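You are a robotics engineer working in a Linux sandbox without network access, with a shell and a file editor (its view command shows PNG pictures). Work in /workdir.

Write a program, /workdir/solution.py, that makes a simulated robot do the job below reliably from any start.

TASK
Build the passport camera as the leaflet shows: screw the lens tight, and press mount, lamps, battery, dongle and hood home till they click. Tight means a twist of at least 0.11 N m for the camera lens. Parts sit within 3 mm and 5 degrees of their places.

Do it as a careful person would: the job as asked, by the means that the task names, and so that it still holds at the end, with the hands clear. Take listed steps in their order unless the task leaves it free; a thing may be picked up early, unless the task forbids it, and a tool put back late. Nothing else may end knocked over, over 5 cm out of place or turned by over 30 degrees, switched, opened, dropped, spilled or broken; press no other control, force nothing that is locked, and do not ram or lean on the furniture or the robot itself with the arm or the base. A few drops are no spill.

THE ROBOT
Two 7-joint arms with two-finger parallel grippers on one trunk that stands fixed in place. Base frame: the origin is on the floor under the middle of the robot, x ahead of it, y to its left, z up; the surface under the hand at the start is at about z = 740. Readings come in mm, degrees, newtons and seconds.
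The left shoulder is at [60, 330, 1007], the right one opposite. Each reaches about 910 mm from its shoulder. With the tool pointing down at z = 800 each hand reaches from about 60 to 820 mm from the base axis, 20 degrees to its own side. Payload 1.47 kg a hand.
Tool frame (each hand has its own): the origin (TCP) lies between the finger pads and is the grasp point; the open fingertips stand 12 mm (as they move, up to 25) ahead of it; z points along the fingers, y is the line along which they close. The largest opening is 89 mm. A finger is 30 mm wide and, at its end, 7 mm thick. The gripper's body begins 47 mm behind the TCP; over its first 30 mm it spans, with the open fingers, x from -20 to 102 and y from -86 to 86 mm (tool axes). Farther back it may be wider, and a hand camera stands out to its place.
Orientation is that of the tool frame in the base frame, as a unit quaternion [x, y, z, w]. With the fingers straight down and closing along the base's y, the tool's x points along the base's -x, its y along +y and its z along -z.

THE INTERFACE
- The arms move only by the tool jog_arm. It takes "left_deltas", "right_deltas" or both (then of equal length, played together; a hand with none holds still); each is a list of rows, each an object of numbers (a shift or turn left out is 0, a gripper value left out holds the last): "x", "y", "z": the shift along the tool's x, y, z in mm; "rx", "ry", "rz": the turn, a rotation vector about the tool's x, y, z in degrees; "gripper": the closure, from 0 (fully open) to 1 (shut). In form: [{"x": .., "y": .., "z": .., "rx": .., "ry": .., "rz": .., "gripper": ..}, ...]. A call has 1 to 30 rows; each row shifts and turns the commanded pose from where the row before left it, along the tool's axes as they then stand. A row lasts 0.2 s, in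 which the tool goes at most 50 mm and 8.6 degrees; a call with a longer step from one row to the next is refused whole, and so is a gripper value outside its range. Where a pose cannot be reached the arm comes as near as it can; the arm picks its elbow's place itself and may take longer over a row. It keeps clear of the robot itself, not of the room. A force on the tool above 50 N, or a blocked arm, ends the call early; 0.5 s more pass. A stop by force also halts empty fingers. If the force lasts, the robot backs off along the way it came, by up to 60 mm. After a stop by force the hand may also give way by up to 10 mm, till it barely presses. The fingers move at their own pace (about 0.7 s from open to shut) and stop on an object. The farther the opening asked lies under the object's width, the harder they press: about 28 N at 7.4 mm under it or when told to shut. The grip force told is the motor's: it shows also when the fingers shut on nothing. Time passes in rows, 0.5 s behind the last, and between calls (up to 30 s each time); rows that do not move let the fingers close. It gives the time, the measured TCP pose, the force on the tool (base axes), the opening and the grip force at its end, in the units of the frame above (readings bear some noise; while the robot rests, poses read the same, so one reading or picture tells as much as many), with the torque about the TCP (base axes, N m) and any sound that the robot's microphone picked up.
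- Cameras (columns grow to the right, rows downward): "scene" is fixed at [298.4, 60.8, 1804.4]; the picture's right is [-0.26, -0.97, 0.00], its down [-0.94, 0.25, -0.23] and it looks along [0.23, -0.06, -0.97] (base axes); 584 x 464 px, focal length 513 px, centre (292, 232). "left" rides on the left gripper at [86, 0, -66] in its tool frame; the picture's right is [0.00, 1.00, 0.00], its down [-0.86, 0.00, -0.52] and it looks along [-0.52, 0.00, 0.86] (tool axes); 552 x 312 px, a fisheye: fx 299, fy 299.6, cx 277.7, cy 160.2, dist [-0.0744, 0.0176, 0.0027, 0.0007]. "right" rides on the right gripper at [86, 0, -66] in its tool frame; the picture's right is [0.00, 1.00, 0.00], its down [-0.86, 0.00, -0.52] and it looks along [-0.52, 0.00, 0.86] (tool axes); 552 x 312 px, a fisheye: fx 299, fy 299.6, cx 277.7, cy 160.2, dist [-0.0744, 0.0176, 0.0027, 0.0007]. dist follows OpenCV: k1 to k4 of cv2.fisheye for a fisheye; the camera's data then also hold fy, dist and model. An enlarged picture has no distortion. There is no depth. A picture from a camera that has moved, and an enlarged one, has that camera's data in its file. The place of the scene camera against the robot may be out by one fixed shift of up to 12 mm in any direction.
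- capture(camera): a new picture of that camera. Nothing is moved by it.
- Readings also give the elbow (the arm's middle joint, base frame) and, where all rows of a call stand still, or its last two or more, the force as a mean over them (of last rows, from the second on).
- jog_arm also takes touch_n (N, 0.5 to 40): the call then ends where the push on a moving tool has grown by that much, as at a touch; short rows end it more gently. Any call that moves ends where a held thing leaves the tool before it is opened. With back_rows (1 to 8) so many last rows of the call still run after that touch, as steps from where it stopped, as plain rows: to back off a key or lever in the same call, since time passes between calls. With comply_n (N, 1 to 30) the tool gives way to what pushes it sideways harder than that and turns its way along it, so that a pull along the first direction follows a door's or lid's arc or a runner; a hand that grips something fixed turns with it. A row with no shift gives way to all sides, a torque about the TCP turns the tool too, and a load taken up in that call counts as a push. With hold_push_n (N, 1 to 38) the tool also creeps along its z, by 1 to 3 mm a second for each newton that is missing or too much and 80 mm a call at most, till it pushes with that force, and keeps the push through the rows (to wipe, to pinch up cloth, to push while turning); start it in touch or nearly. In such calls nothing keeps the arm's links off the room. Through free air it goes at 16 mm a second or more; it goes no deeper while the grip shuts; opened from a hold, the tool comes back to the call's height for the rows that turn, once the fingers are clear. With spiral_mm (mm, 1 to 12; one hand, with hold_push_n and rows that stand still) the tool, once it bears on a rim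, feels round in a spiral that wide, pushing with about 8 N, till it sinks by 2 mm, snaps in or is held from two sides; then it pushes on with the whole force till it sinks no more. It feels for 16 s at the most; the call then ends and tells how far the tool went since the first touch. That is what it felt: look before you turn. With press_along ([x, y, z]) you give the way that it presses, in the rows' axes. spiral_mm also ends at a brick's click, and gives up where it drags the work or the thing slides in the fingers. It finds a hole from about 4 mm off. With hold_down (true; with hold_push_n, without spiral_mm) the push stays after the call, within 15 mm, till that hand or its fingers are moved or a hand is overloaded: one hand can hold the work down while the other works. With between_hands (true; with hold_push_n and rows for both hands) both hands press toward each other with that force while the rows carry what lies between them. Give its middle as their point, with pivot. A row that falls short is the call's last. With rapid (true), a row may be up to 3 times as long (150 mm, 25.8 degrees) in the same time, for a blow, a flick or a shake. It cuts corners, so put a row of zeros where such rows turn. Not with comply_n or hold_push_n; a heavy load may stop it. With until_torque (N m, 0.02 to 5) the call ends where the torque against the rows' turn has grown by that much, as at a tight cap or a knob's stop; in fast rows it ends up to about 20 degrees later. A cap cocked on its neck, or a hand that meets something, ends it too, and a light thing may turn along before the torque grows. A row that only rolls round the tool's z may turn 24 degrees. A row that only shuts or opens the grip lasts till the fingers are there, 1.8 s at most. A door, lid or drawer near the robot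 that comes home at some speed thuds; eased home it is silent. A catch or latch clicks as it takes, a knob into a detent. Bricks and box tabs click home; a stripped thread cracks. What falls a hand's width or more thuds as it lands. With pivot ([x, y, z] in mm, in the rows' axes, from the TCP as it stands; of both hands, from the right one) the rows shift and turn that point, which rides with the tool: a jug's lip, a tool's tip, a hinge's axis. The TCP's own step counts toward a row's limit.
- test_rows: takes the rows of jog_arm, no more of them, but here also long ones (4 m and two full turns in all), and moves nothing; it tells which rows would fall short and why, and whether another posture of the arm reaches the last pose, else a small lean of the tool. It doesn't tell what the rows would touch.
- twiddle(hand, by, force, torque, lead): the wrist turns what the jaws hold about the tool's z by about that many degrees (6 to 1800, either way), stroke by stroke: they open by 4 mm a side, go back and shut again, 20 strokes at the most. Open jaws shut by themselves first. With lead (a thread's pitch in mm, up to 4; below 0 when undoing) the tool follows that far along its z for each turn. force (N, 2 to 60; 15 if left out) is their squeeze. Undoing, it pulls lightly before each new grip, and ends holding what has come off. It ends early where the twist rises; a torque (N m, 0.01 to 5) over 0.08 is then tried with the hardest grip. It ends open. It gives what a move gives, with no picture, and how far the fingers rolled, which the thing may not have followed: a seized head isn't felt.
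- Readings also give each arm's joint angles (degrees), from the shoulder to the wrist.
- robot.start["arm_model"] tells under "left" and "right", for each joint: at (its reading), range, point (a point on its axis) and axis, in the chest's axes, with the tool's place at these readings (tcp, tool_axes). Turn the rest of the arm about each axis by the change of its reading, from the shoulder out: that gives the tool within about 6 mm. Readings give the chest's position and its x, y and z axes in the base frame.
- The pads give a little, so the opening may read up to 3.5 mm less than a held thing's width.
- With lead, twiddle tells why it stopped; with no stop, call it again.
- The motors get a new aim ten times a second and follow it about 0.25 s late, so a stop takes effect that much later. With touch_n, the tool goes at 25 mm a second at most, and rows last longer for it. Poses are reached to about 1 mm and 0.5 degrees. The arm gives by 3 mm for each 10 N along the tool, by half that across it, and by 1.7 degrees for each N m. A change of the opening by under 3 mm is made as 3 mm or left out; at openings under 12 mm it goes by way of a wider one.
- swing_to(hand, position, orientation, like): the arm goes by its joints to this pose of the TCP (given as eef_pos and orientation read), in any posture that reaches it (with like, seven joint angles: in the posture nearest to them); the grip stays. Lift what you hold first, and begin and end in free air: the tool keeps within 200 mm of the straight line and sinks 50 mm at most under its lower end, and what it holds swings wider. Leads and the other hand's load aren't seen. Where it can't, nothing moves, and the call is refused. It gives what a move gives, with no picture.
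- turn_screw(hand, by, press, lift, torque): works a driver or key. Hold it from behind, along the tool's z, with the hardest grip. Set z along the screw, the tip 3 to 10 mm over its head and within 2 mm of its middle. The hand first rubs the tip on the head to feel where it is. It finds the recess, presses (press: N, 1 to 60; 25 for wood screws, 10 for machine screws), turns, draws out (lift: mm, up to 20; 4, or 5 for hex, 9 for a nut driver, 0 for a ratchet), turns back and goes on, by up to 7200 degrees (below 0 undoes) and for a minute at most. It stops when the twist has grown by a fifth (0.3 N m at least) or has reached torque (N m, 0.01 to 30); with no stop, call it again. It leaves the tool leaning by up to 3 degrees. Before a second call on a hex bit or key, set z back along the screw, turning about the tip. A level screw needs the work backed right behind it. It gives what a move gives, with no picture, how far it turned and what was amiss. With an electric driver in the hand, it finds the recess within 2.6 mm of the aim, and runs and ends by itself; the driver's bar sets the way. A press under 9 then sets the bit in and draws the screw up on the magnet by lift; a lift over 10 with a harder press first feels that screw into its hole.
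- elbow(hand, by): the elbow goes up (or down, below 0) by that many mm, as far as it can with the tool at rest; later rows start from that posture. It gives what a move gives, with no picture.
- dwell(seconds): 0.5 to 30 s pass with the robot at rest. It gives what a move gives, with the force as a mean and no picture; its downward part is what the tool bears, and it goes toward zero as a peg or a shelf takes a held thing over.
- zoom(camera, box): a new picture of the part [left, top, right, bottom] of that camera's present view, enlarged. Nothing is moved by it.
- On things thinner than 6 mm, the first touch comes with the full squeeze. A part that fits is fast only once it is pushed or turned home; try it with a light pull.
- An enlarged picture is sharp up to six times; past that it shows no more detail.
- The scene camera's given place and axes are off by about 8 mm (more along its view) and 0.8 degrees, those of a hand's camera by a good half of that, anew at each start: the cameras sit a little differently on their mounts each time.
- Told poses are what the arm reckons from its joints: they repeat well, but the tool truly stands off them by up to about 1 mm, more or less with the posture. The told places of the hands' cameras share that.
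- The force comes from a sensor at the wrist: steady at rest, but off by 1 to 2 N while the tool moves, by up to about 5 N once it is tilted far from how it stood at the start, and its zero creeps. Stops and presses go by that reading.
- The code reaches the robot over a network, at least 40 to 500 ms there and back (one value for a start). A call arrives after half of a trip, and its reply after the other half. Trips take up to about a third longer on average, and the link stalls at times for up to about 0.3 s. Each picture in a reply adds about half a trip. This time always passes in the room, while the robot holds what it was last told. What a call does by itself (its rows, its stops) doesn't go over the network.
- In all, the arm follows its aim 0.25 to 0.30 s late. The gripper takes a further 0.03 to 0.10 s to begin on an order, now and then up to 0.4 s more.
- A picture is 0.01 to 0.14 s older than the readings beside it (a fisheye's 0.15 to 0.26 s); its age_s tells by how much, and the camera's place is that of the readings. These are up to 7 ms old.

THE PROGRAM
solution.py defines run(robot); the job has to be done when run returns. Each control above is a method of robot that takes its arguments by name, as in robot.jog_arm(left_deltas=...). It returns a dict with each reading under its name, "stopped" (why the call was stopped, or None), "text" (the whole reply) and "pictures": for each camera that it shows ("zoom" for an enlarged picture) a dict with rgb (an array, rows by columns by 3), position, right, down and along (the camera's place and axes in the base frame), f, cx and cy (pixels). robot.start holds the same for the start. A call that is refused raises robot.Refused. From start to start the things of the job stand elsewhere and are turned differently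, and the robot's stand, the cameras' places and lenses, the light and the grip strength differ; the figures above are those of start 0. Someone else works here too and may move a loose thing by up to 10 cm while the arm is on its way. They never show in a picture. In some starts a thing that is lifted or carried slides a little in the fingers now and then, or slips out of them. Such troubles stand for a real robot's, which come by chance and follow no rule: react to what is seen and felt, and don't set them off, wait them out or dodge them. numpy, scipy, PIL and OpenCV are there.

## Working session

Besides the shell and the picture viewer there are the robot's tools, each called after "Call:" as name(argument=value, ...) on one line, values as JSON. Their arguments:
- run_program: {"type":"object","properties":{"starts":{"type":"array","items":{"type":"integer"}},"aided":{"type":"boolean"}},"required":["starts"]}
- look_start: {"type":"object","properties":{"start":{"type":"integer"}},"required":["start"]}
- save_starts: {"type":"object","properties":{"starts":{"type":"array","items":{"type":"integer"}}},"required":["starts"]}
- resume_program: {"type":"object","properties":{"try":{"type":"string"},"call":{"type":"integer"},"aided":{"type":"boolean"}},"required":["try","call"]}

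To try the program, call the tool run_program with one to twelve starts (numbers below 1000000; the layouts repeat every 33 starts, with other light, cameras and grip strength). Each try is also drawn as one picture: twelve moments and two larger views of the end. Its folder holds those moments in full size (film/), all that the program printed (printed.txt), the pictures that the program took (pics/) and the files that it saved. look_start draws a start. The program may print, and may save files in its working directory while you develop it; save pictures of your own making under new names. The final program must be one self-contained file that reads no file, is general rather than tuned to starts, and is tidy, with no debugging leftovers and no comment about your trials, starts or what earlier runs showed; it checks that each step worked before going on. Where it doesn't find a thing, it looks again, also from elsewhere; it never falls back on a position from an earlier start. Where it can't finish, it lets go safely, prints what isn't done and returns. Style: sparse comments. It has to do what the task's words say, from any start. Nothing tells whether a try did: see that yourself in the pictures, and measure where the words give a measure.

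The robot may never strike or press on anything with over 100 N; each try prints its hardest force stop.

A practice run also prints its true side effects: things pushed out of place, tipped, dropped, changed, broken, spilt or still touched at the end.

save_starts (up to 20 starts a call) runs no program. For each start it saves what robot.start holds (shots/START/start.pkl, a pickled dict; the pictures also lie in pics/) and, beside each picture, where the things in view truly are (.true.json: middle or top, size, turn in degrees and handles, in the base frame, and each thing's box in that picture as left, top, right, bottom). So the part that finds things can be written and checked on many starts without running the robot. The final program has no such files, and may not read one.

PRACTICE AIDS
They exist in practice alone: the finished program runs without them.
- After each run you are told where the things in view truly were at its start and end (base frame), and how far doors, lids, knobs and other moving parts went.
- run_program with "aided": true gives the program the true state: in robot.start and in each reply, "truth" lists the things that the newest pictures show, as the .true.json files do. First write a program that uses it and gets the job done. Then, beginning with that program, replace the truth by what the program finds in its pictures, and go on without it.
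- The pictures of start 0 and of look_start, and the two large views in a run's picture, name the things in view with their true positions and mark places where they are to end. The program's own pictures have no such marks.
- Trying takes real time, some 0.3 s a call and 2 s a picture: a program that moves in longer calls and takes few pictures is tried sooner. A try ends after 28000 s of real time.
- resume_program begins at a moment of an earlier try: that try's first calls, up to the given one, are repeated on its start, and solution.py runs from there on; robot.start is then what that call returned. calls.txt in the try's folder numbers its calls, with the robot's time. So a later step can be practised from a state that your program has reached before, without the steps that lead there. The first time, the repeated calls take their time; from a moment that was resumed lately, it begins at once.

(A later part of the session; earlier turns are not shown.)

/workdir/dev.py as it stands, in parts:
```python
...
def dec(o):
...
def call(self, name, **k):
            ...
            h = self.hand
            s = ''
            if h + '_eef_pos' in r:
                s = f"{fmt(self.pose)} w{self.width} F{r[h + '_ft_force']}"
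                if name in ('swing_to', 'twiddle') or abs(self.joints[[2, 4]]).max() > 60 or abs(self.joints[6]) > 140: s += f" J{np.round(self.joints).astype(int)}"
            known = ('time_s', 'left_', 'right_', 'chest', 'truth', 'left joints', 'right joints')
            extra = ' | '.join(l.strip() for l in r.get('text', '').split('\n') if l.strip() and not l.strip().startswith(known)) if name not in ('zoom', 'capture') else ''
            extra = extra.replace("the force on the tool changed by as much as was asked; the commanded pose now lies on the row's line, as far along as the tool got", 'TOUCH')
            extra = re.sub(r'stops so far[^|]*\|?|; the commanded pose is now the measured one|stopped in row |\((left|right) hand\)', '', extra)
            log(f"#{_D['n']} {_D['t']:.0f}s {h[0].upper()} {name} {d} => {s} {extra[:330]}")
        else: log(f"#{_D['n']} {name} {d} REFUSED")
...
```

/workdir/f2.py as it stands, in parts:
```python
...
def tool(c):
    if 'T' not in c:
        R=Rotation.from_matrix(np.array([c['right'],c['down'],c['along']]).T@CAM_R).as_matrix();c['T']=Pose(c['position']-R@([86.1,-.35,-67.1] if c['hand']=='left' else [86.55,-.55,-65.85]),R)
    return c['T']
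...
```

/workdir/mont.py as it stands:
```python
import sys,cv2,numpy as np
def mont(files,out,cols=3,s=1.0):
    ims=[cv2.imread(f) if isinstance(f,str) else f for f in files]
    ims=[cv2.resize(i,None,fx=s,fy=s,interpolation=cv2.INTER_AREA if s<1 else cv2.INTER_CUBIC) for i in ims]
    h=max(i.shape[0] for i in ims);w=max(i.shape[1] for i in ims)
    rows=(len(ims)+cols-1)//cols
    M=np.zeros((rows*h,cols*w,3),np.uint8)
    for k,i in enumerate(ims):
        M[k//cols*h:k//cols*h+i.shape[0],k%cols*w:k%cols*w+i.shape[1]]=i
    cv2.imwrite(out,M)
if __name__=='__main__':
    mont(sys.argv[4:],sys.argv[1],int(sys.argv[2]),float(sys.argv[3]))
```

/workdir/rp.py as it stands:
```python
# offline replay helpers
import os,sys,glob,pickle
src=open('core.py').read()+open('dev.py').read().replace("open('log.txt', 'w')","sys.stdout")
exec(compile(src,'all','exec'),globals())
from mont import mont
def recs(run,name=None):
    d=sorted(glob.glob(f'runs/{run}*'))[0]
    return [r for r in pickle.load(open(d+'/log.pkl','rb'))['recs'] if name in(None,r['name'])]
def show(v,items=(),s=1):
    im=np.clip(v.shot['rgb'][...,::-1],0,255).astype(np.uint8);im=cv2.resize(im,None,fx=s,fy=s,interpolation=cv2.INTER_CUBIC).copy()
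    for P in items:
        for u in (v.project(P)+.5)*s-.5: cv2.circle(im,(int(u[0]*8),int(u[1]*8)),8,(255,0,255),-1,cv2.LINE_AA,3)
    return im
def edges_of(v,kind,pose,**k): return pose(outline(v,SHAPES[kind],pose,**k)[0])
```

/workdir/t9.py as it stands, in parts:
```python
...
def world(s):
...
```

Call:
run_program(starts=[1,4,5,7], aided=true)

```text
start 1: the program ran to its end; ended at 366 s after 131 calls; force stops 0; side effects: none; picture: runs/017_start1/film.png
truly, at the start (base frame, mm): camera housing middle [636.0, 12.0, 760.0], turned -80.0 degrees; sensor board middle [583.0, 191.0, 756.0], turned -90.0 degrees; lens filter middle [487.0, -15.0, 745.0], turned -112.0 degrees; lens mount middle [694.0, 299.0, 747.0], turned 51.0 degrees; camera lens middle [429.0, 177.0, 762.0], turned 158.0 degrees; lens hood middle [466.0, 326.0, 752.0], turned -139.0 degrees; iris emitter middle [476.0, -363.0, 750.0], turned 98.0 degrees; flash pod middle [649.0, -250.0, 750.0], turned 39.0 degrees; flash pod middle [488.0, -153.0, 750.0], turned 67.0 degrees; flash pod middle [504.0, -100.0, 750.0], turned 111.0 degrees; iris emitter middle [638.0, -165.0, 750.0], turned -57.0 degrees; flash pod middle [511.0, -194.0, 750.0], turned -176.0 degrees; flash pod middle [673.0, -385.0, 750.0], turned 68.0 degrees; flash pod middle [568.0, -225.0, 750.0], turned 41.0 degrees; camera battery middle [828.0, -261.0, 751.0], turned -17.0 degrees; signing dongle middle [742.0, -354.0, 746.0], turned -125.0 degrees
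truly, at the end (base frame, mm): camera housing middle [636.0, 12.0, 760.0], turned -80.0 degrees; sensor board middle [631.0, 41.0, 772.0], turned -81.0 degrees; lens mount middle [631.0, 41.0, 777.0], turned 100.0 degrees; camera lens middle [631.0, 41.0, 801.0], turned 166.0 degrees; lens hood middle [466.0, 326.0, 752.0], turned -139.0 degrees; iris emitter middle [476.0, -363.0, 750.0], turned 98.0 degrees; flash pod middle [649.0, -250.0, 750.0], turned 39.0 degrees; flash pod middle [488.0, -153.0, 750.0], turned 67.0 degrees; flash pod middle [504.0, -100.0, 750.0], turned 111.0 degrees; iris emitter middle [638.0, -165.0, 750.0], turned -57.0 degrees; flash pod middle [511.0, -194.0, 750.0], turned -176.0 degrees; flash pod middle [673.0, -385.0, 750.0], turned 68.0 degrees; flash pod middle [568.0, -225.0, 750.0], turned 41.0 degrees; camera battery middle [828.0, -261.0, 751.0], turned -17.0 degrees; signing dongle middle [742.0, -354.0, 746.0], turned -125.0 degrees; board rest middle [582.0, 234.0, 745.0], turned -89.0 degrees
calls 131 time 366.3

start 4: the program ran to its end; ended at 351 s after 146 calls; force stops 0; side effects: none; picture: runs/017_start4/film.png
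truly, at the start (base frame, mm): camera housing middle [473.0, 134.0, 760.0], turned -163.0 degrees; sensor board middle [666.0, 307.0, 756.0], turned -106.0 degrees; lens filter middle [646.0, 191.0, 745.0], turned 96.0 degrees; lens mount middle [532.0, 428.0, 747.0], turned 92.0 degrees; camera lens middle [484.0, 299.0, 762.0], turned -154.0 degrees; lens hood middle [883.0, 397.0, 752.0], turned 170.0 degrees; iris emitter middle [535.0, -79.0, 750.0], turned -134.0 degrees; flash pod middle [545.0, -26.0, 750.0], turned 126.0 degrees; flash pod middle [436.0, -179.0, 750.0], turned -123.0 degrees; flash pod middle [637.0, -192.0, 750.0], turned 81.0 degrees; iris emitter middle [628.0, -94.0, 750.0], turned -42.0 degrees; flash pod middle [746.0, -90.0, 750.0], turned 28.0 degrees; flash pod middle [476.0, -30.0, 750.0], turned 26.0 degrees; flash pod middle [693.0, -7.0, 750.0], turned -96.0 degrees; camera battery middle [667.0, 112.0, 751.0], turned -64.0 degrees; signing dongle middle [593.0, -343.0, 746.0], turned 144.0 degrees
truly, at the end (base frame, mm): camera housing middle [471.0, 134.0, 760.0], turned -163.0 degrees; sensor board middle [500.0, 143.0, 772.0], turned -163.0 degrees; lens filter middle [500.0, 143.0, 784.0], turned 82.0 degrees; lens mount middle [500.0, 143.0, 778.0], turned 18.0 degrees; camera lens middle [500.0, 143.0, 802.0], turned -167.0 degrees; lens hood middle [883.0, 397.0, 752.0], turned 170.0 degrees; iris emitter middle [535.0, -79.0, 750.0], turned -134.0 degrees; flash pod middle [545.0, -26.0, 750.0], turned 126.0 degrees; flash pod middle [436.0, -179.0, 750.0], turned -123.0 degrees; flash pod middle [637.0, -192.0, 750.0], turned 81.0 degrees; iris emitter middle [628.0, -94.0, 750.0], turned -42.0 degrees;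 flash pod middle [746.0, -90.0, 750.0], turned 28.0 degrees; flash pod middle [476.0, -30.0, 750.0], turned 26.0 degrees; flash pod middle [693.0, -7.0, 750.0], turned -96.0 degrees; camera battery middle [667.0, 112.0, 751.0], turned -64.0 degrees; signing dongle middle [593.0, -343.0, 746.0], turned 144.0 degrees
calls 146 time 350.9

start 5: the program ran to its end; ended at 426 s after 142 calls; force stops 0; side effects: none; picture: runs/017_start5/film.png
truly, at the start (base frame, mm): camera housing middle [530.0, 20.0, 760.0], turned 173.0 degrees; sensor board middle [757.0, 196.0, 756.0], turned -88.0 degrees; lens filter middle [719.0, -176.0, 745.0], turned -110.0 degrees; lens mount middle [677.0, 211.0, 747.0], turned 124.0 degrees; camera lens middle [603.0, 379.0, 762.0], turned -113.0 degrees; lens hood middle [875.0, 248.0, 752.0], turned 51.0 degrees; iris emitter middle [764.0, -53.0, 750.0], turned 177.0 degrees; flash pod middle [769.0, -449.0, 750.0], turned -143.0 degrees; flash pod middle [698.0, -490.0, 750.0], turned 71.0 degrees; flash pod middle [737.0, -390.0, 750.0], turned 166.0 degrees; iris emitter middle [669.0, -394.0, 750.0], turned 128.0 degrees; flash pod middle [508.0, -330.0, 750.0], turned 40.0 degrees; flash pod middle [473.0, -246.0, 750.0], turned -10.0 degrees; flash pod middle [592.0, -412.0, 750.0], turned 81.0 degrees; camera battery middle [906.0, -301.0, 751.0], turned -151.0 degrees; signing dongle middle [553.0, -144.0, 746.0], turned -110.0 degrees
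truly, at the end (base frame, mm): camera housing middle [530.0, 19.0, 760.0], turned 172.0 degrees; sensor board middle [560.0, 15.0, 772.0], turned 172.0 degrees; lens filter middle [560.0, 15.0, 783.0], turned -94.0 degrees; lens mount middle [559.0, 15.0, 777.0], turned 172.0 degrees; camera lens middle [559.0, 15.0, 800.0], turned -133.0 degrees; lens hood middle [875.0, 248.0, 752.0], turned 51.0 degrees; iris emitter middle [764.0, -53.0, 750.0], turned 177.0 degrees; flash pod middle [769.0, -449.0, 750.0], turned -143.0 degrees; flash pod middle [698.0, -490.0, 750.0], turned 71.0 degrees; flash pod middle [737.0, -390.0, 750.0], turned 166.0 degrees; iris emitter middle [669.0, -394.0, 750.0], turned 128.0 degrees; flash pod middle [508.0, -330.0, 750.0], turned 40.0 degrees; flash pod middle [473.0, -246.0, 750.0], turned -10.0 degrees; flash pod middle [592.0, -412.0, 750.0], turned 81.0 degrees; camera battery middle [906.0, -301.0, 751.0], turned -151.0 degrees; signing dongle middle [553.0, -144.0, 746.0], turned -110.0 degrees
calls 142 time 425.8

start 7: the program ran to its end; ended at 370 s after 147 calls; force stops 0; side effects: none; picture: runs/017_start7/film.png
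truly, at the start (base frame, mm): camera housing middle [699.0, -17.0, 760.0], turned -92.0 degrees; sensor board middle [651.0, 186.0, 756.0], turned -87.0 degrees; lens filter middle [474.0, -14.0, 745.0], turned -143.0 degrees; lens mount middle [752.0, 328.0, 747.0], turned 38.0 degrees; camera lens middle [762.0, 237.0, 762.0], turned 40.0 degrees; lens hood middle [545.0, 130.0, 752.0], turned -83.0 degrees; iris emitter middle [664.0, -364.0, 750.0], turned 131.0 degrees; flash pod middle [623.0, -320.0, 750.0], turned -90.0 degrees; flash pod middle [565.0, -149.0, 750.0], turned -120.0 degrees; flash pod middle [636.0, -421.0, 750.0], turned -40.0 degrees; iris emitter middle [720.0, -511.0, 750.0], turned 39.0 degrees; flash pod middle [511.0, -113.0, 750.0], turned -135.0 degrees; flash pod middle [528.0, -427.0, 750.0], turned -179.0 degrees; flash pod middle [646.0, -166.0, 750.0], turned -97.0 degrees; camera battery middle [741.0, -239.0, 751.0], turned -153.0 degrees; signing dongle middle [617.0, -239.0, 746.0], turned -2.0 degrees
truly, at the end (base frame, mm): camera housing middle [699.0, -17.0, 760.0], turned -92.0 degrees; sensor board middle [699.0, 13.0, 772.0], turned -92.0 degrees; lens mount middle [699.0, 13.0, 777.0], turned 88.0 degrees; camera lens middle [699.0, 13.0, 800.0], turned 31.0 degrees; lens hood middle [545.0, 130.0, 752.0], turned -83.0 degrees; iris emitter middle [664.0, -364.0, 750.0], turned 131.0 degrees; flash pod middle [623.0, -320.0, 750.0], turned -90.0 degrees; flash pod middle [565.0, -149.0, 750.0], turned -120.0 degrees; flash pod middle [636.0, -421.0, 750.0], turned -40.0 degrees; iris emitter middle [720.0, -511.0, 750.0], turned 39.0 degrees; flash pod middle [511.0, -113.0, 750.0], turned -135.0 degrees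; flash pod middle [528.0, -427.0, 750.0], turned -179.0 degrees; flash pod middle [646.0, -166.0, 750.0], turned -97.0 degrees; camera battery middle [741.0, -239.0, 751.0], turned -153.0 degrees; signing dongle middle [617.0, -239.0, 746.0], turned -2.0 degrees; leaflet middle [928.0, -40.0, 873.0], turned -90.0 degrees
^^^^^^^^^^^^^^^
  File "solution.py", line 1100, in cross
    corners = route(arm, arm.aim, goal, points, self.world.obstacles())
  File "solution.py", line 931, in route
    raise Setback("no clear way there")
<run_path>.Setback: no clear way there

calls 147 time 370.0
```

```bash
cd /workdir && for d in runs/017*; do echo $d; grep "TEST\|CENTRE\|PRINT\|twiddle" $d/log.txt | sed 's/  */ /g; s/array//g' | cut -c1-230; done
```

```text
runs/017_start1
 CENTRE [630.7 41.5 810. ] [630.9 41.5 778.5]
 #100 186s L twiddle by=400 force=3 lead=1.00 torque=0.14 => <630.8,41.4,809.1 y173 p0> w63.2 F[0.2, 0.0, -0.1] J[ 7 47 28 81 -24 59 -147] fingers rolled: 400.0 | strokes: 3
 TEST twiddle 400 3 ok None TRUE [631.0, 41.0, 802.0] yaw118.0 tilt0 z[780.0, 824.0]
 TEST own 120 8 {} pops 0 [np.float64(0.9), np.float64(1.9)] TRUE [631.0, 41.0, 802.0] yaw-123.0 tilt0 z[780.0, 824.0]
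 TEST own 120 8 {'comply_n': 1} pops 0 [np.float64(0.8), np.float64(0.8)] TRUE [631.0, 41.0, 801.0] yaw-3.0 tilt0 z[779.0, 823.0]
 #123 291s L twiddle by=-700 force=3 lead=-1.00 torque=0.14 => <630.9,41.4,813.2 y73 p-0> w62.9 F[0.1, -0.1, -0.2] J[ 36 44 -12 80 11 58 94] fingers rolled: -700.0 | strokes: 5
 TEST twiddle -700 3 ok None TRUE [631.0, 41.0, 803.0] yaw-23.0 tilt0 z[781.0, 825.0]
 #125 323s L twiddle by=500 force=8 lead=1.00 torque=0.14 => <630.7,41.9,809.1 y-107 p-0> w63.2 F[0.3, 0.1, -0.1] J[ 12 45 21 81 -18 57 -70] fingers rolled: 500.0 | strokes: 4
 TEST twiddle 500 8 ok None TRUE [631.0, 41.0, 802.0] yaw-163.0 tilt0 z[780.0, 824.0]
 #127 355s L twiddle by=900 force=3 lead=1.00 torque=0.14 => <630.8,41.5,808.0 y-120 p0> w61.6 F[0.3, 0.1, 0.0] J[ 10 46 23 81 -19 58 -82] fingers rolled: 371.0 | strokes: 4 | stopped: the twist at the wrist rose to the torque ask
 TEST twiddle 900 3 ok the twist at the wrist rose to the torque asked for TRUE [631.0, 41.0, 801.0] yaw166.0 tilt0 z[779.0, 823.0]
runs/017_start4
 CENTRE [501. 142.6 810. ] [501.3 142.1 777.5]
 #108 221s L twiddle by=400 force=3 lead=1.00 torque=0.14 => <500.9,142.5,809.7 y177 p-0> w63.2 F[0.0, -0.3, -0.1] J[ -10 18 34 126 -16 40 -149] fingers rolled: 400.0 | strokes: 3
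 TEST twiddle 400 3 ok None TRUE [501.0, 143.0, 802.0] yaw151.0 tilt0 z[780.0, 824.0]
 TEST own 120 8 {} pops 0 [np.float64(2.4), np.float64(2.1)] TRUE [501.0, 143.0, 802.0] yaw-89.0 tilt0 z[780.0, 824.0]
 TEST own 120 8 {'comply_n': 1} pops 0 [np.float64(0.4), np.float64(0.1)] TRUE [500.0, 143.0, 801.0] yaw31.0 tilt0 z[779.0, 823.0]
 #131 285s L twiddle by=-700 force=3 lead=-1.00 torque=0.14 => <499.9,142.7,812.3 y0 p-0> w41.6 F[-1.3, -0.5, 2.3] J[ 16 15 7 126 -2 39 25] heard: pop | fingers rolled: -83.0 | strokes: 2 | stopped: it has come off its thread and 
 TEST twiddle -700 3 POP it has come off its thread and is still held TRUE [500.0, 143.0, 803.0] yaw114.0 tilt0 z[780.0, 825.0]
 #140 326s L twiddle by=500 force=8 lead=1.00 torque=0.14 => <499.5,142.6,808.9 y-8 p-0> w62.0 F[-0.4, -0.8, -0.1] J[ 15 16 8 126 -3 39 17] fingers rolled: 276.0 | strokes: 4 | stopped: the twist at the wrist rose to the torque as
 TEST twiddle 500 8 ok the twist at the wrist rose to the torque asked for TRUE [500.0, 143.0, 802.0] yaw-166.0 tilt0 z[780.0, 824.0]
 #142 341s L twiddle by=900 force=3 lead=1.00 torque=0.14 => <500.4,142.8,810.1 y30 p-0> w62.8 F[-0.4, -0.5, -0.2] J[ 20 15 3 126 -1 39 54] fingers rolled: 1.0 | strokes: 2 | stopped: the twist at the wrist rose to the torque aske
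 TEST twiddle 900 3 ok the twist at the wrist rose to the torque asked for TRUE [500.0, 143.0, 802.0] yaw-167.0 tilt0 z[780.0, 824.0]
runs/017_start5
 CENTRE [559.6 15. 810. ] [560. 15.2 779. ]
 #111 238s L twiddle by=400 force=3 lead=1.00 torque=0.14 => <559.6,15.3,809.7 y168 p-0> w61.6 F[-0.2, -0.1, 0.1] J[ 6 38 31 97 -24 52 -145] fingers rolled: 400.0 | strokes: 3
 TEST twiddle 400 3 ok None TRUE [560.0, 16.0, 802.0] yaw177.0 tilt0 z[780.0, 824.0]
 TEST own 120 8 {} pops 0 [np.float64(0.9), np.float64(0.1)] TRUE [560.0, 16.0, 802.0] yaw-62.0 tilt0 z[780.0, 824.0]
 TEST own 120 8 {'comply_n': 1} pops 0 [np.float64(0.4), np.float64(1.0)] TRUE [560.0, 16.0, 801.0] yaw58.0 tilt0 z[779.0, 823.0]
 #134 348s L twiddle by=-700 force=3 lead=-1.00 torque=0.14 => <559.7,14.6,812.4 y68 p0> w63.2 F[-0.5, 0.0, -0.2] J[ 41 34 -10 96 7 51 96] fingers rolled: -700.0 | strokes: 5
 TEST twiddle -700 3 ok None TRUE [559.0, 15.0, 803.0] yaw39.0 tilt0 z[781.0, 825.0]
 #136 381s L twiddle by=500 force=8 lead=1.00 torque=0.14 => <559.4,14.6,808.7 y-112 p-0> w61.6 F[-0.4, 0.0, 0.1] J[ 12 36 24 97 -18 50 -68] fingers rolled: 500.0 | strokes: 4
 TEST twiddle 500 8 ok None TRUE [559.0, 15.0, 802.0] yaw-101.0 tilt0 z[780.0, 824.0]
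 #138 414s L twiddle by=900 force=3 lead=1.00 torque=0.14 => <559.5,14.9,810.0 y-129 p-0> w62.4 F[-0.4, -0.1, 0.1] J[ 10 37 28 97 -21 52 -84] fingers rolled: 368.0 | strokes: 4 | stopped: the twist at the wrist rose to the torque 
 TEST twiddle 900 3 ok the twist at the wrist rose to the torque asked for TRUE [559.0, 15.0, 800.0] yaw-133.0 tilt0 z[778.0, 822.0]
runs/017_start7
 CENTRE [700.2 12.7 810. ] [700.4 12.4 779. ]
 #109 234s L twiddle by=400 force=3 lead=1.00 torque=0.14 => <699.7,13.0,808.9 y174 p0> w62.1 F[-0.2, -0.1, -0.2] J[ 18 68 24 40 -24 76 -153] fingers rolled: 400.0 | strokes: 3
 TEST twiddle 400 3 ok None TRUE [700.0, 13.0, 802.0] yaw-16.0 tilt0 z[780.0, 824.0]
 TEST own 120 8 {} pops 1 [np.float64(0.3), np.float64(3.3)] TRUE [699.0, 13.0, 802.0] yaw104.0 tilt0 z[780.0, 824.0]
 TEST own 120 8 {'comply_n': 1} pops 0 [np.float64(4.4), np.float64(0.4)] TRUE [699.0, 13.0, 801.0] yaw-136.0 tilt0 z[779.0, 823.0]
 #132 302s L twiddle by=-700 force=3 lead=-1.00 torque=0.14 => <699.8,12.5,812.5 y65 p0> w41.6 F[0.1, -0.9, -0.2] J[ 30 65 -10 42 10 73 89] heard: pop | fingers rolled: -151.0 | strokes: 2 | stopped: it has come off its thread and
 TEST twiddle -700 3 POP it has come off its thread and is still held TRUE [700.0, 13.0, 801.0] yaw17.0 tilt0 z[779.0, 823.0]
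 #142 349s L twiddle by=500 force=8 lead=1.00 torque=0.14 => <699.6,13.1,809.6 y-76 p-0> w62.1 F[-0.4, -0.1, -0.2] J[ 23 65 10 42 -9 73 -46] fingers rolled: 324.0 | strokes: 4 | stopped: the twist at the wrist rose to the torque a
 TEST twiddle 500 8 ok the twist at the wrist rose to the torque asked for TRUE [700.0, 13.0, 800.0] yaw35.0 tilt0 z[778.0, 822.0]
 #144 366s L twiddle by=900 force=3 lead=1.00 torque=0.14 => <699.7,12.7,810.0 y31 p-0> w63.2 F[-0.5, -0.5, 0.1] J[28 65 -5 42 5 73 56] fingers rolled: 1.0 | strokes: 2 | stopped: the twist at the wrist rose to the torque asked fo
 TEST twiddle 900 3 ok the twist at the wrist rose to the torque asked for TRUE [699.0, 13.0, 800.0] yaw31.0 tilt0 z[778.0, 822.0]
```

```bash
cd /workdir && for s in 1 2 3; do echo "## $s"; awk '/INSTALL dongle/,/DONE dongle/' runs/012_start$s/log.txt | tail -24 | awk '/ sight\(/,0' | grep -v "zoom\|fit hous\|MOVED [^s]" | sed 's/  */ /g; s/stops so far[^|]*//; s/jog_arm [0-9.]*//; s/J\[[^]]*\]//' | cut -c1-210; done; awk '/INSTALL dongle/,/DONE dongle/' runs/012_start1/log.txt | grep -B6 "SETBACK in sight" | cut -c1-200
```

```text
## 1
## 2
 sight( R (88.00 -45.00 26))
 fit dongle moved [0. 0.1 0.1] turn [-0.5 0.1 0. ] share 0.54
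 -> <671.7,-154.0,766.0 yaw169.0 z1.000> hold <-13.4,-0.0,41.5 y-90 p-0> at <674.5,-154.2,792.4 yaw169.4 z1.000> TRUE [675.0, -155.0, 815.0] yaw169.0 tilt0 z[793.0, 837.0] housing <593.9,-92.9,740.0 yaw-11.0 z1
 #249 482s R  => <667.0,-179.2,815.3 y79 p53> w18.7 F[-0.4, 0.6, 0.0] 
 #250 484s R  => <667.0,-178.7,808.1 y79 p53> w18.7 F[0.2, 0.6, -0.2] stopped in row 8 (right hand): TOUCH
 #251 486s R  => <666.8,-178.6,807.2 y79 p53> w18.7 F[0.8, 1.2, 6.6] 
 #252 488s R  => <666.4,-178.9,804.7 y79 p54> w18.7 F[-1.6, -0.8, 19.4] 
 #253 489s R  => <666.7,-178.5,805.1 y79 p53> w18.7 F[2.2, 1.5, 2.5] 
 #254 490s R  => <665.9,-179.8,803.0 y79 p53> w26.0 F[-0.3, -0.1, -0.1] 
 #255 492s R  => <665.9,-179.2,838.1 y79 p53> w26.0 F[-0.5, -0.1, -0.3] 
 press( R dongle (88.00 -45.00 26))
 #256 493s R  => <666.1,-179.1,856.1 y79 p52> w26.0 F[-0.5, 0.5, -0.1] 
 #257 496s R  => <671.0,-154.5,855.2 y45 p0> w0.0 F[-0.7, 0.1, 0.2] 
 #258 500s R  => <671.8,-154.5,838.6 y45 p0> w0.0 F[-0.5, -0.2, 0.9] stopped in row 15 (right hand): TOUCH
 #259 502s R  => <671.4,-154.7,838.1 y45 p1> w0.0 F[-3.7, -1.3, 20.8] 
 !! MOVED signing dongle [672.0, -155.0, 792.0] yaw169.0 -> [672.0, -155.0, 788.0] yaw169.0 tilt1
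 #260 503s R  => <671.2,-154.6,834.2 y45 p1> w0.0 F[-1.4, 0.1, 1.8] heard: snap | | stopped in row 3 (right hand): the force on the tool passed its limit at 50 N (the readings are from after the stop); the comm
 #261 504s R  => <671.0,-154.8,834.2 y45 p1> w0.0 F[0.8, -0.2, 2.4] 
 #262 506s R  => <671.0,-154.9,857.7 y45 p1> w0.0 F[-0.6, 0.0, -0.1] 
 -> -0.35 
 ==== DONE dongle TRUE [672.0, -155.0, 788.0] yaw169.0 tilt1 z[766.0, 810.0] want [ 671.7 -154. 766. ]
## 3
 sight( R (88.00 -45.00 26))
 fit dongle moved [ 0.2 -0.2 0.1] turn [0.1 0.2 0. ] share 0.62
 -> <610.3,44.1,765.8 yaw82.7 z1.000> hold <-13.0,0.2,41.4 y-90 p-0> at <611.9,44.9,792.7 yaw83.7 z1.000> TRUE [612.0, 46.0, 813.0] yaw84.0 tilt1 z[791.0, 836.0] housing <666.1,125.7,740.0 yaw-97.3 z1.000> TRUE
 #248 460s R  => <586.0,48.3,814.9 y-7 p53> w19.1 F[0.0, 0.9, 1.2]  
 #249 462s R  => <586.0,48.5,811.9 y-7 p53> w19.1 F[-0.2, 0.6, 2.4]  stopped in row 6 (right hand): TOUCH
 #250 464s R  => <585.8,48.4,811.8 y-7 p53> w18.9 F[-0.8, 1.0, 7.7]  
 #251 473s R  => <578.3,48.0,800.6 y-6 p59> w18.9 F[0.5, 1.4, 2.4]  the right tool went since the first touch: [-7.6, -0.3, -11.3] | heard: snap | stopped in row 5 (right hand): it sank and bears again, or is h
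 #252 475s R  => <578.4,48.0,800.6 y-6 p59> w18.9 F[0.8, 1.5, -0.1]  
 #253 476s R  => <578.9,48.0,801.0 y-6 p59> w26.0 F[0.1, 0.8, 1.7]  
 #254 477s R  => <578.8,47.8,836.1 y-6 p59> w26.0 F[0.3, 1.0, 1.3]  
 ==== DONE dongle TRUE [604.0, 46.0, 788.0] yaw84.0 tilt5 z[766.0, 811.0] want [610.3 44.1 766. ]
 insert( R <605.3,-81.5,766.0 yaw99.6 z1.000> (88.00 -45.00 26))
  #254 487s R jog_arm 207.66559657295187 => <581.5,-85.7,827.9 y10 p52> w18.9 F[0.7, -0.1, 0.0] J[  44   22  -18  121 -144   15  162] stops so far: 2
  sight( R (88.00 -45.00 26))
   #255 487s R zoom 0.0 =>  
   fit dongle moved [0.7 0.1 0.6] turn [ 0.  -0.1 -0. ] share 0.61
   fit housing moved [1.2 0.7 0. ] turn [-0.   0.   0.4] share 0.24
   SETBACK in sight: the housing is not where it was
```

```bash
cd /workdir && cat > t10.py <<'EOF'
from rp import *
ims=[]
for s in (0,1,3):
  for r in recs(f'012_start{s}','sight'):
    v=dec(r['views'][0]);j=dec(r['job']);arm=next(a for a in j.arms if a.held)
    if arm.held.kind!='dongle':continue
    p=v.tool@arm.held.pose
    ims.append(show(v,[edges_of(v,arm.held.kind,p),edges_of(v,'housing',j.world.housing,before=v.front)]))
mont(ims,'v/a.png',4,.7)
EOF
python t10.py
```

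```text
(no output)
```

View /workdir/v/a.png

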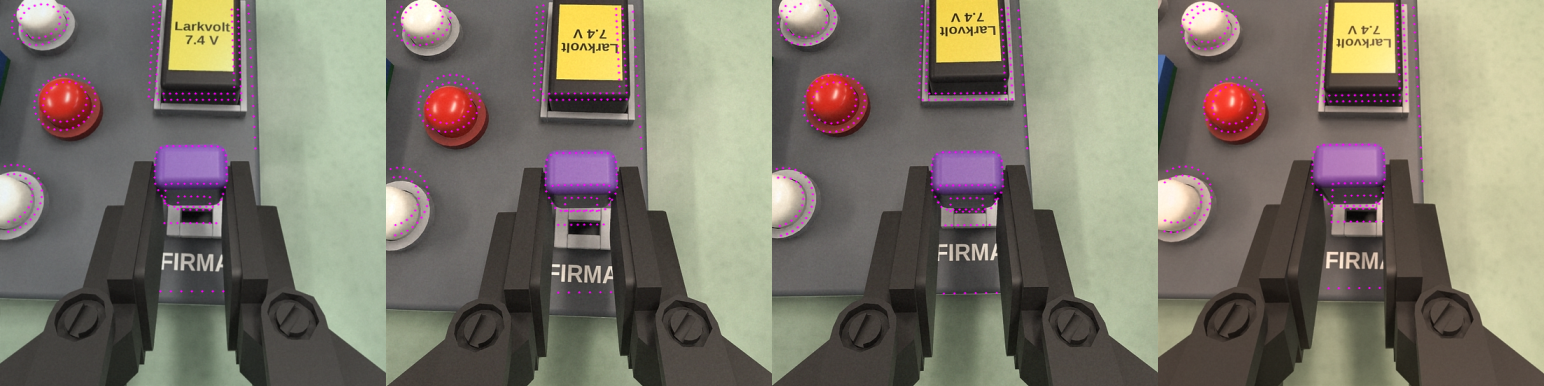

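```bash
cd /workdir && sed -n '528,557p' runs/012_start1/log.txt | grep -v "zoom\|MOVED [^s]" | sed 's/  */ /g; s/stops so far[^|]*//; s/jog_arm [0-9.]*//; s/J\[[^]]*\]//' | cut -c1-250
```

```text
 #279 545s R  => <486.5,-179.5,770.9 y-0 p-38> w32.4 F[0.6, -0.2, -0.2] 
 #280 546s R  => <486.3,-179.8,770.8 y-0 p-38> w18.9 F[0.4, -0.2, 0.0] 
 -> (Plan(5.4 r <484.8,-179.8,770.6 y-0 p-38> w18.6 o33 -> <597.4,-83.0,766.0 yaw97.1 z1.000>) True) 
 insert( R <597.4,-83.0,766.0 yaw97.1 z1.000> (88.00 -45.00 26))
 #281 551s R  => <573.6,-86.0,829.6 y7 p52> w18.9 F[0.8, -0.2, 0.0]  
 sight( R (88.00 -45.00 26))
 fit dongle moved [0.5 0. 0.4] turn [ 0.1 -0.2 -0. ] share 0.64
 fit housing moved [-0.5 -1.2 -0.5] turn [0. 0. 0.1] share 0.90
 -> <597.1,-84.2,765.5 yaw97.2 z1.000> hold <-13.5,0.1,42.6 y-90 p-0> at <598.7,-82.8,792.8 yaw97.2 z1.000> TRUE [599.0, -83.0, 814.0] yaw97.0 tilt0 z[792.0, 836.0] housing <630.7,8.7,740.0 yaw-82.8 z1.000> TRUE [631.0, 9.0, 760.0] yaw-83.0 tilt0 z[7
 #283 552s R  => <573.2,-87.8,815.4 y7 p52> w18.9 F[0.8, -0.2, 0.0]  
 #284 554s R  => <572.6,-87.1,812.9 y7 p52> w19.2 F[-0.5, 0.2, 1.0]  | stopped in row 6 (right hand): TOUCH
 #285 556s R  => <572.4,-87.1,810.6 y7 p52> w19.2 F[-0.1, 0.6, 5.4]  
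 #286 572s R  => <563.6,-87.4,808.3 y5 p54> w18.9 F[0.7, -2.8, 9.4]  the right tool went since the first touch: [-8.9, -0.3, -2.1] | 
 #287 574s R  => <562.9,-87.3,807.9 y5 p55> w18.9 F[-2.5, -3.9, 20.8]  
 #288 575s R  => <563.9,-87.4,808.8 y5 p53> w18.9 F[1.9, -2.7, 2.0]  
 #289 576s R  => <561.8,-85.7,807.8 y5 p53> w25.9 F[0.8, -0.4, 0.0]  
 #290 578s R  => <562.4,-85.2,843.0 y5 p53> w25.9 F[1.0, 0.0, -0.2]  
 press( R dongle (88.00 -45.00 26))
 #291 581s R  => <596.0,-83.4,855.3 y15 p0> w0.0 F[0.6, -0.2, -0.3] 
 #292 584s R  => <597.6,-83.7,841.1 y15 p0> w0.0 F[0.5, -0.4, 0.6] | stopped in row 14 (right hand): TOUCH
 #293 586s R  => <597.1,-81.8,839.6 y15 p1> w0.0 F[0.8, -0.1, 19.2] 
 #294 588s R  => <597.8,-81.4,838.1 y15 p2> w0.0 F[2.2, 0.5, 29.4] 
 !! MOVED signing dongle [593.0, -84.0, 792.0] yaw96.0 -> [595.0, -86.0, 788.0] yaw97.0 tilt4
 #295 590s R  => <601.1,-84.4,834.0 y15 p2> w0.0 F[6.7, -2.5, 37.5] heard: snap | 
 #296 591s R  => <597.0,-84.9,834.7 y15 p0> w0.0 F[2.9, -0.6, 4.0] 
 #297 593s R  => <595.0,-85.0,857.6 y15 p0> w0.0 F[0.6, -0.3, -0.3] 
 -> 0.15 
```

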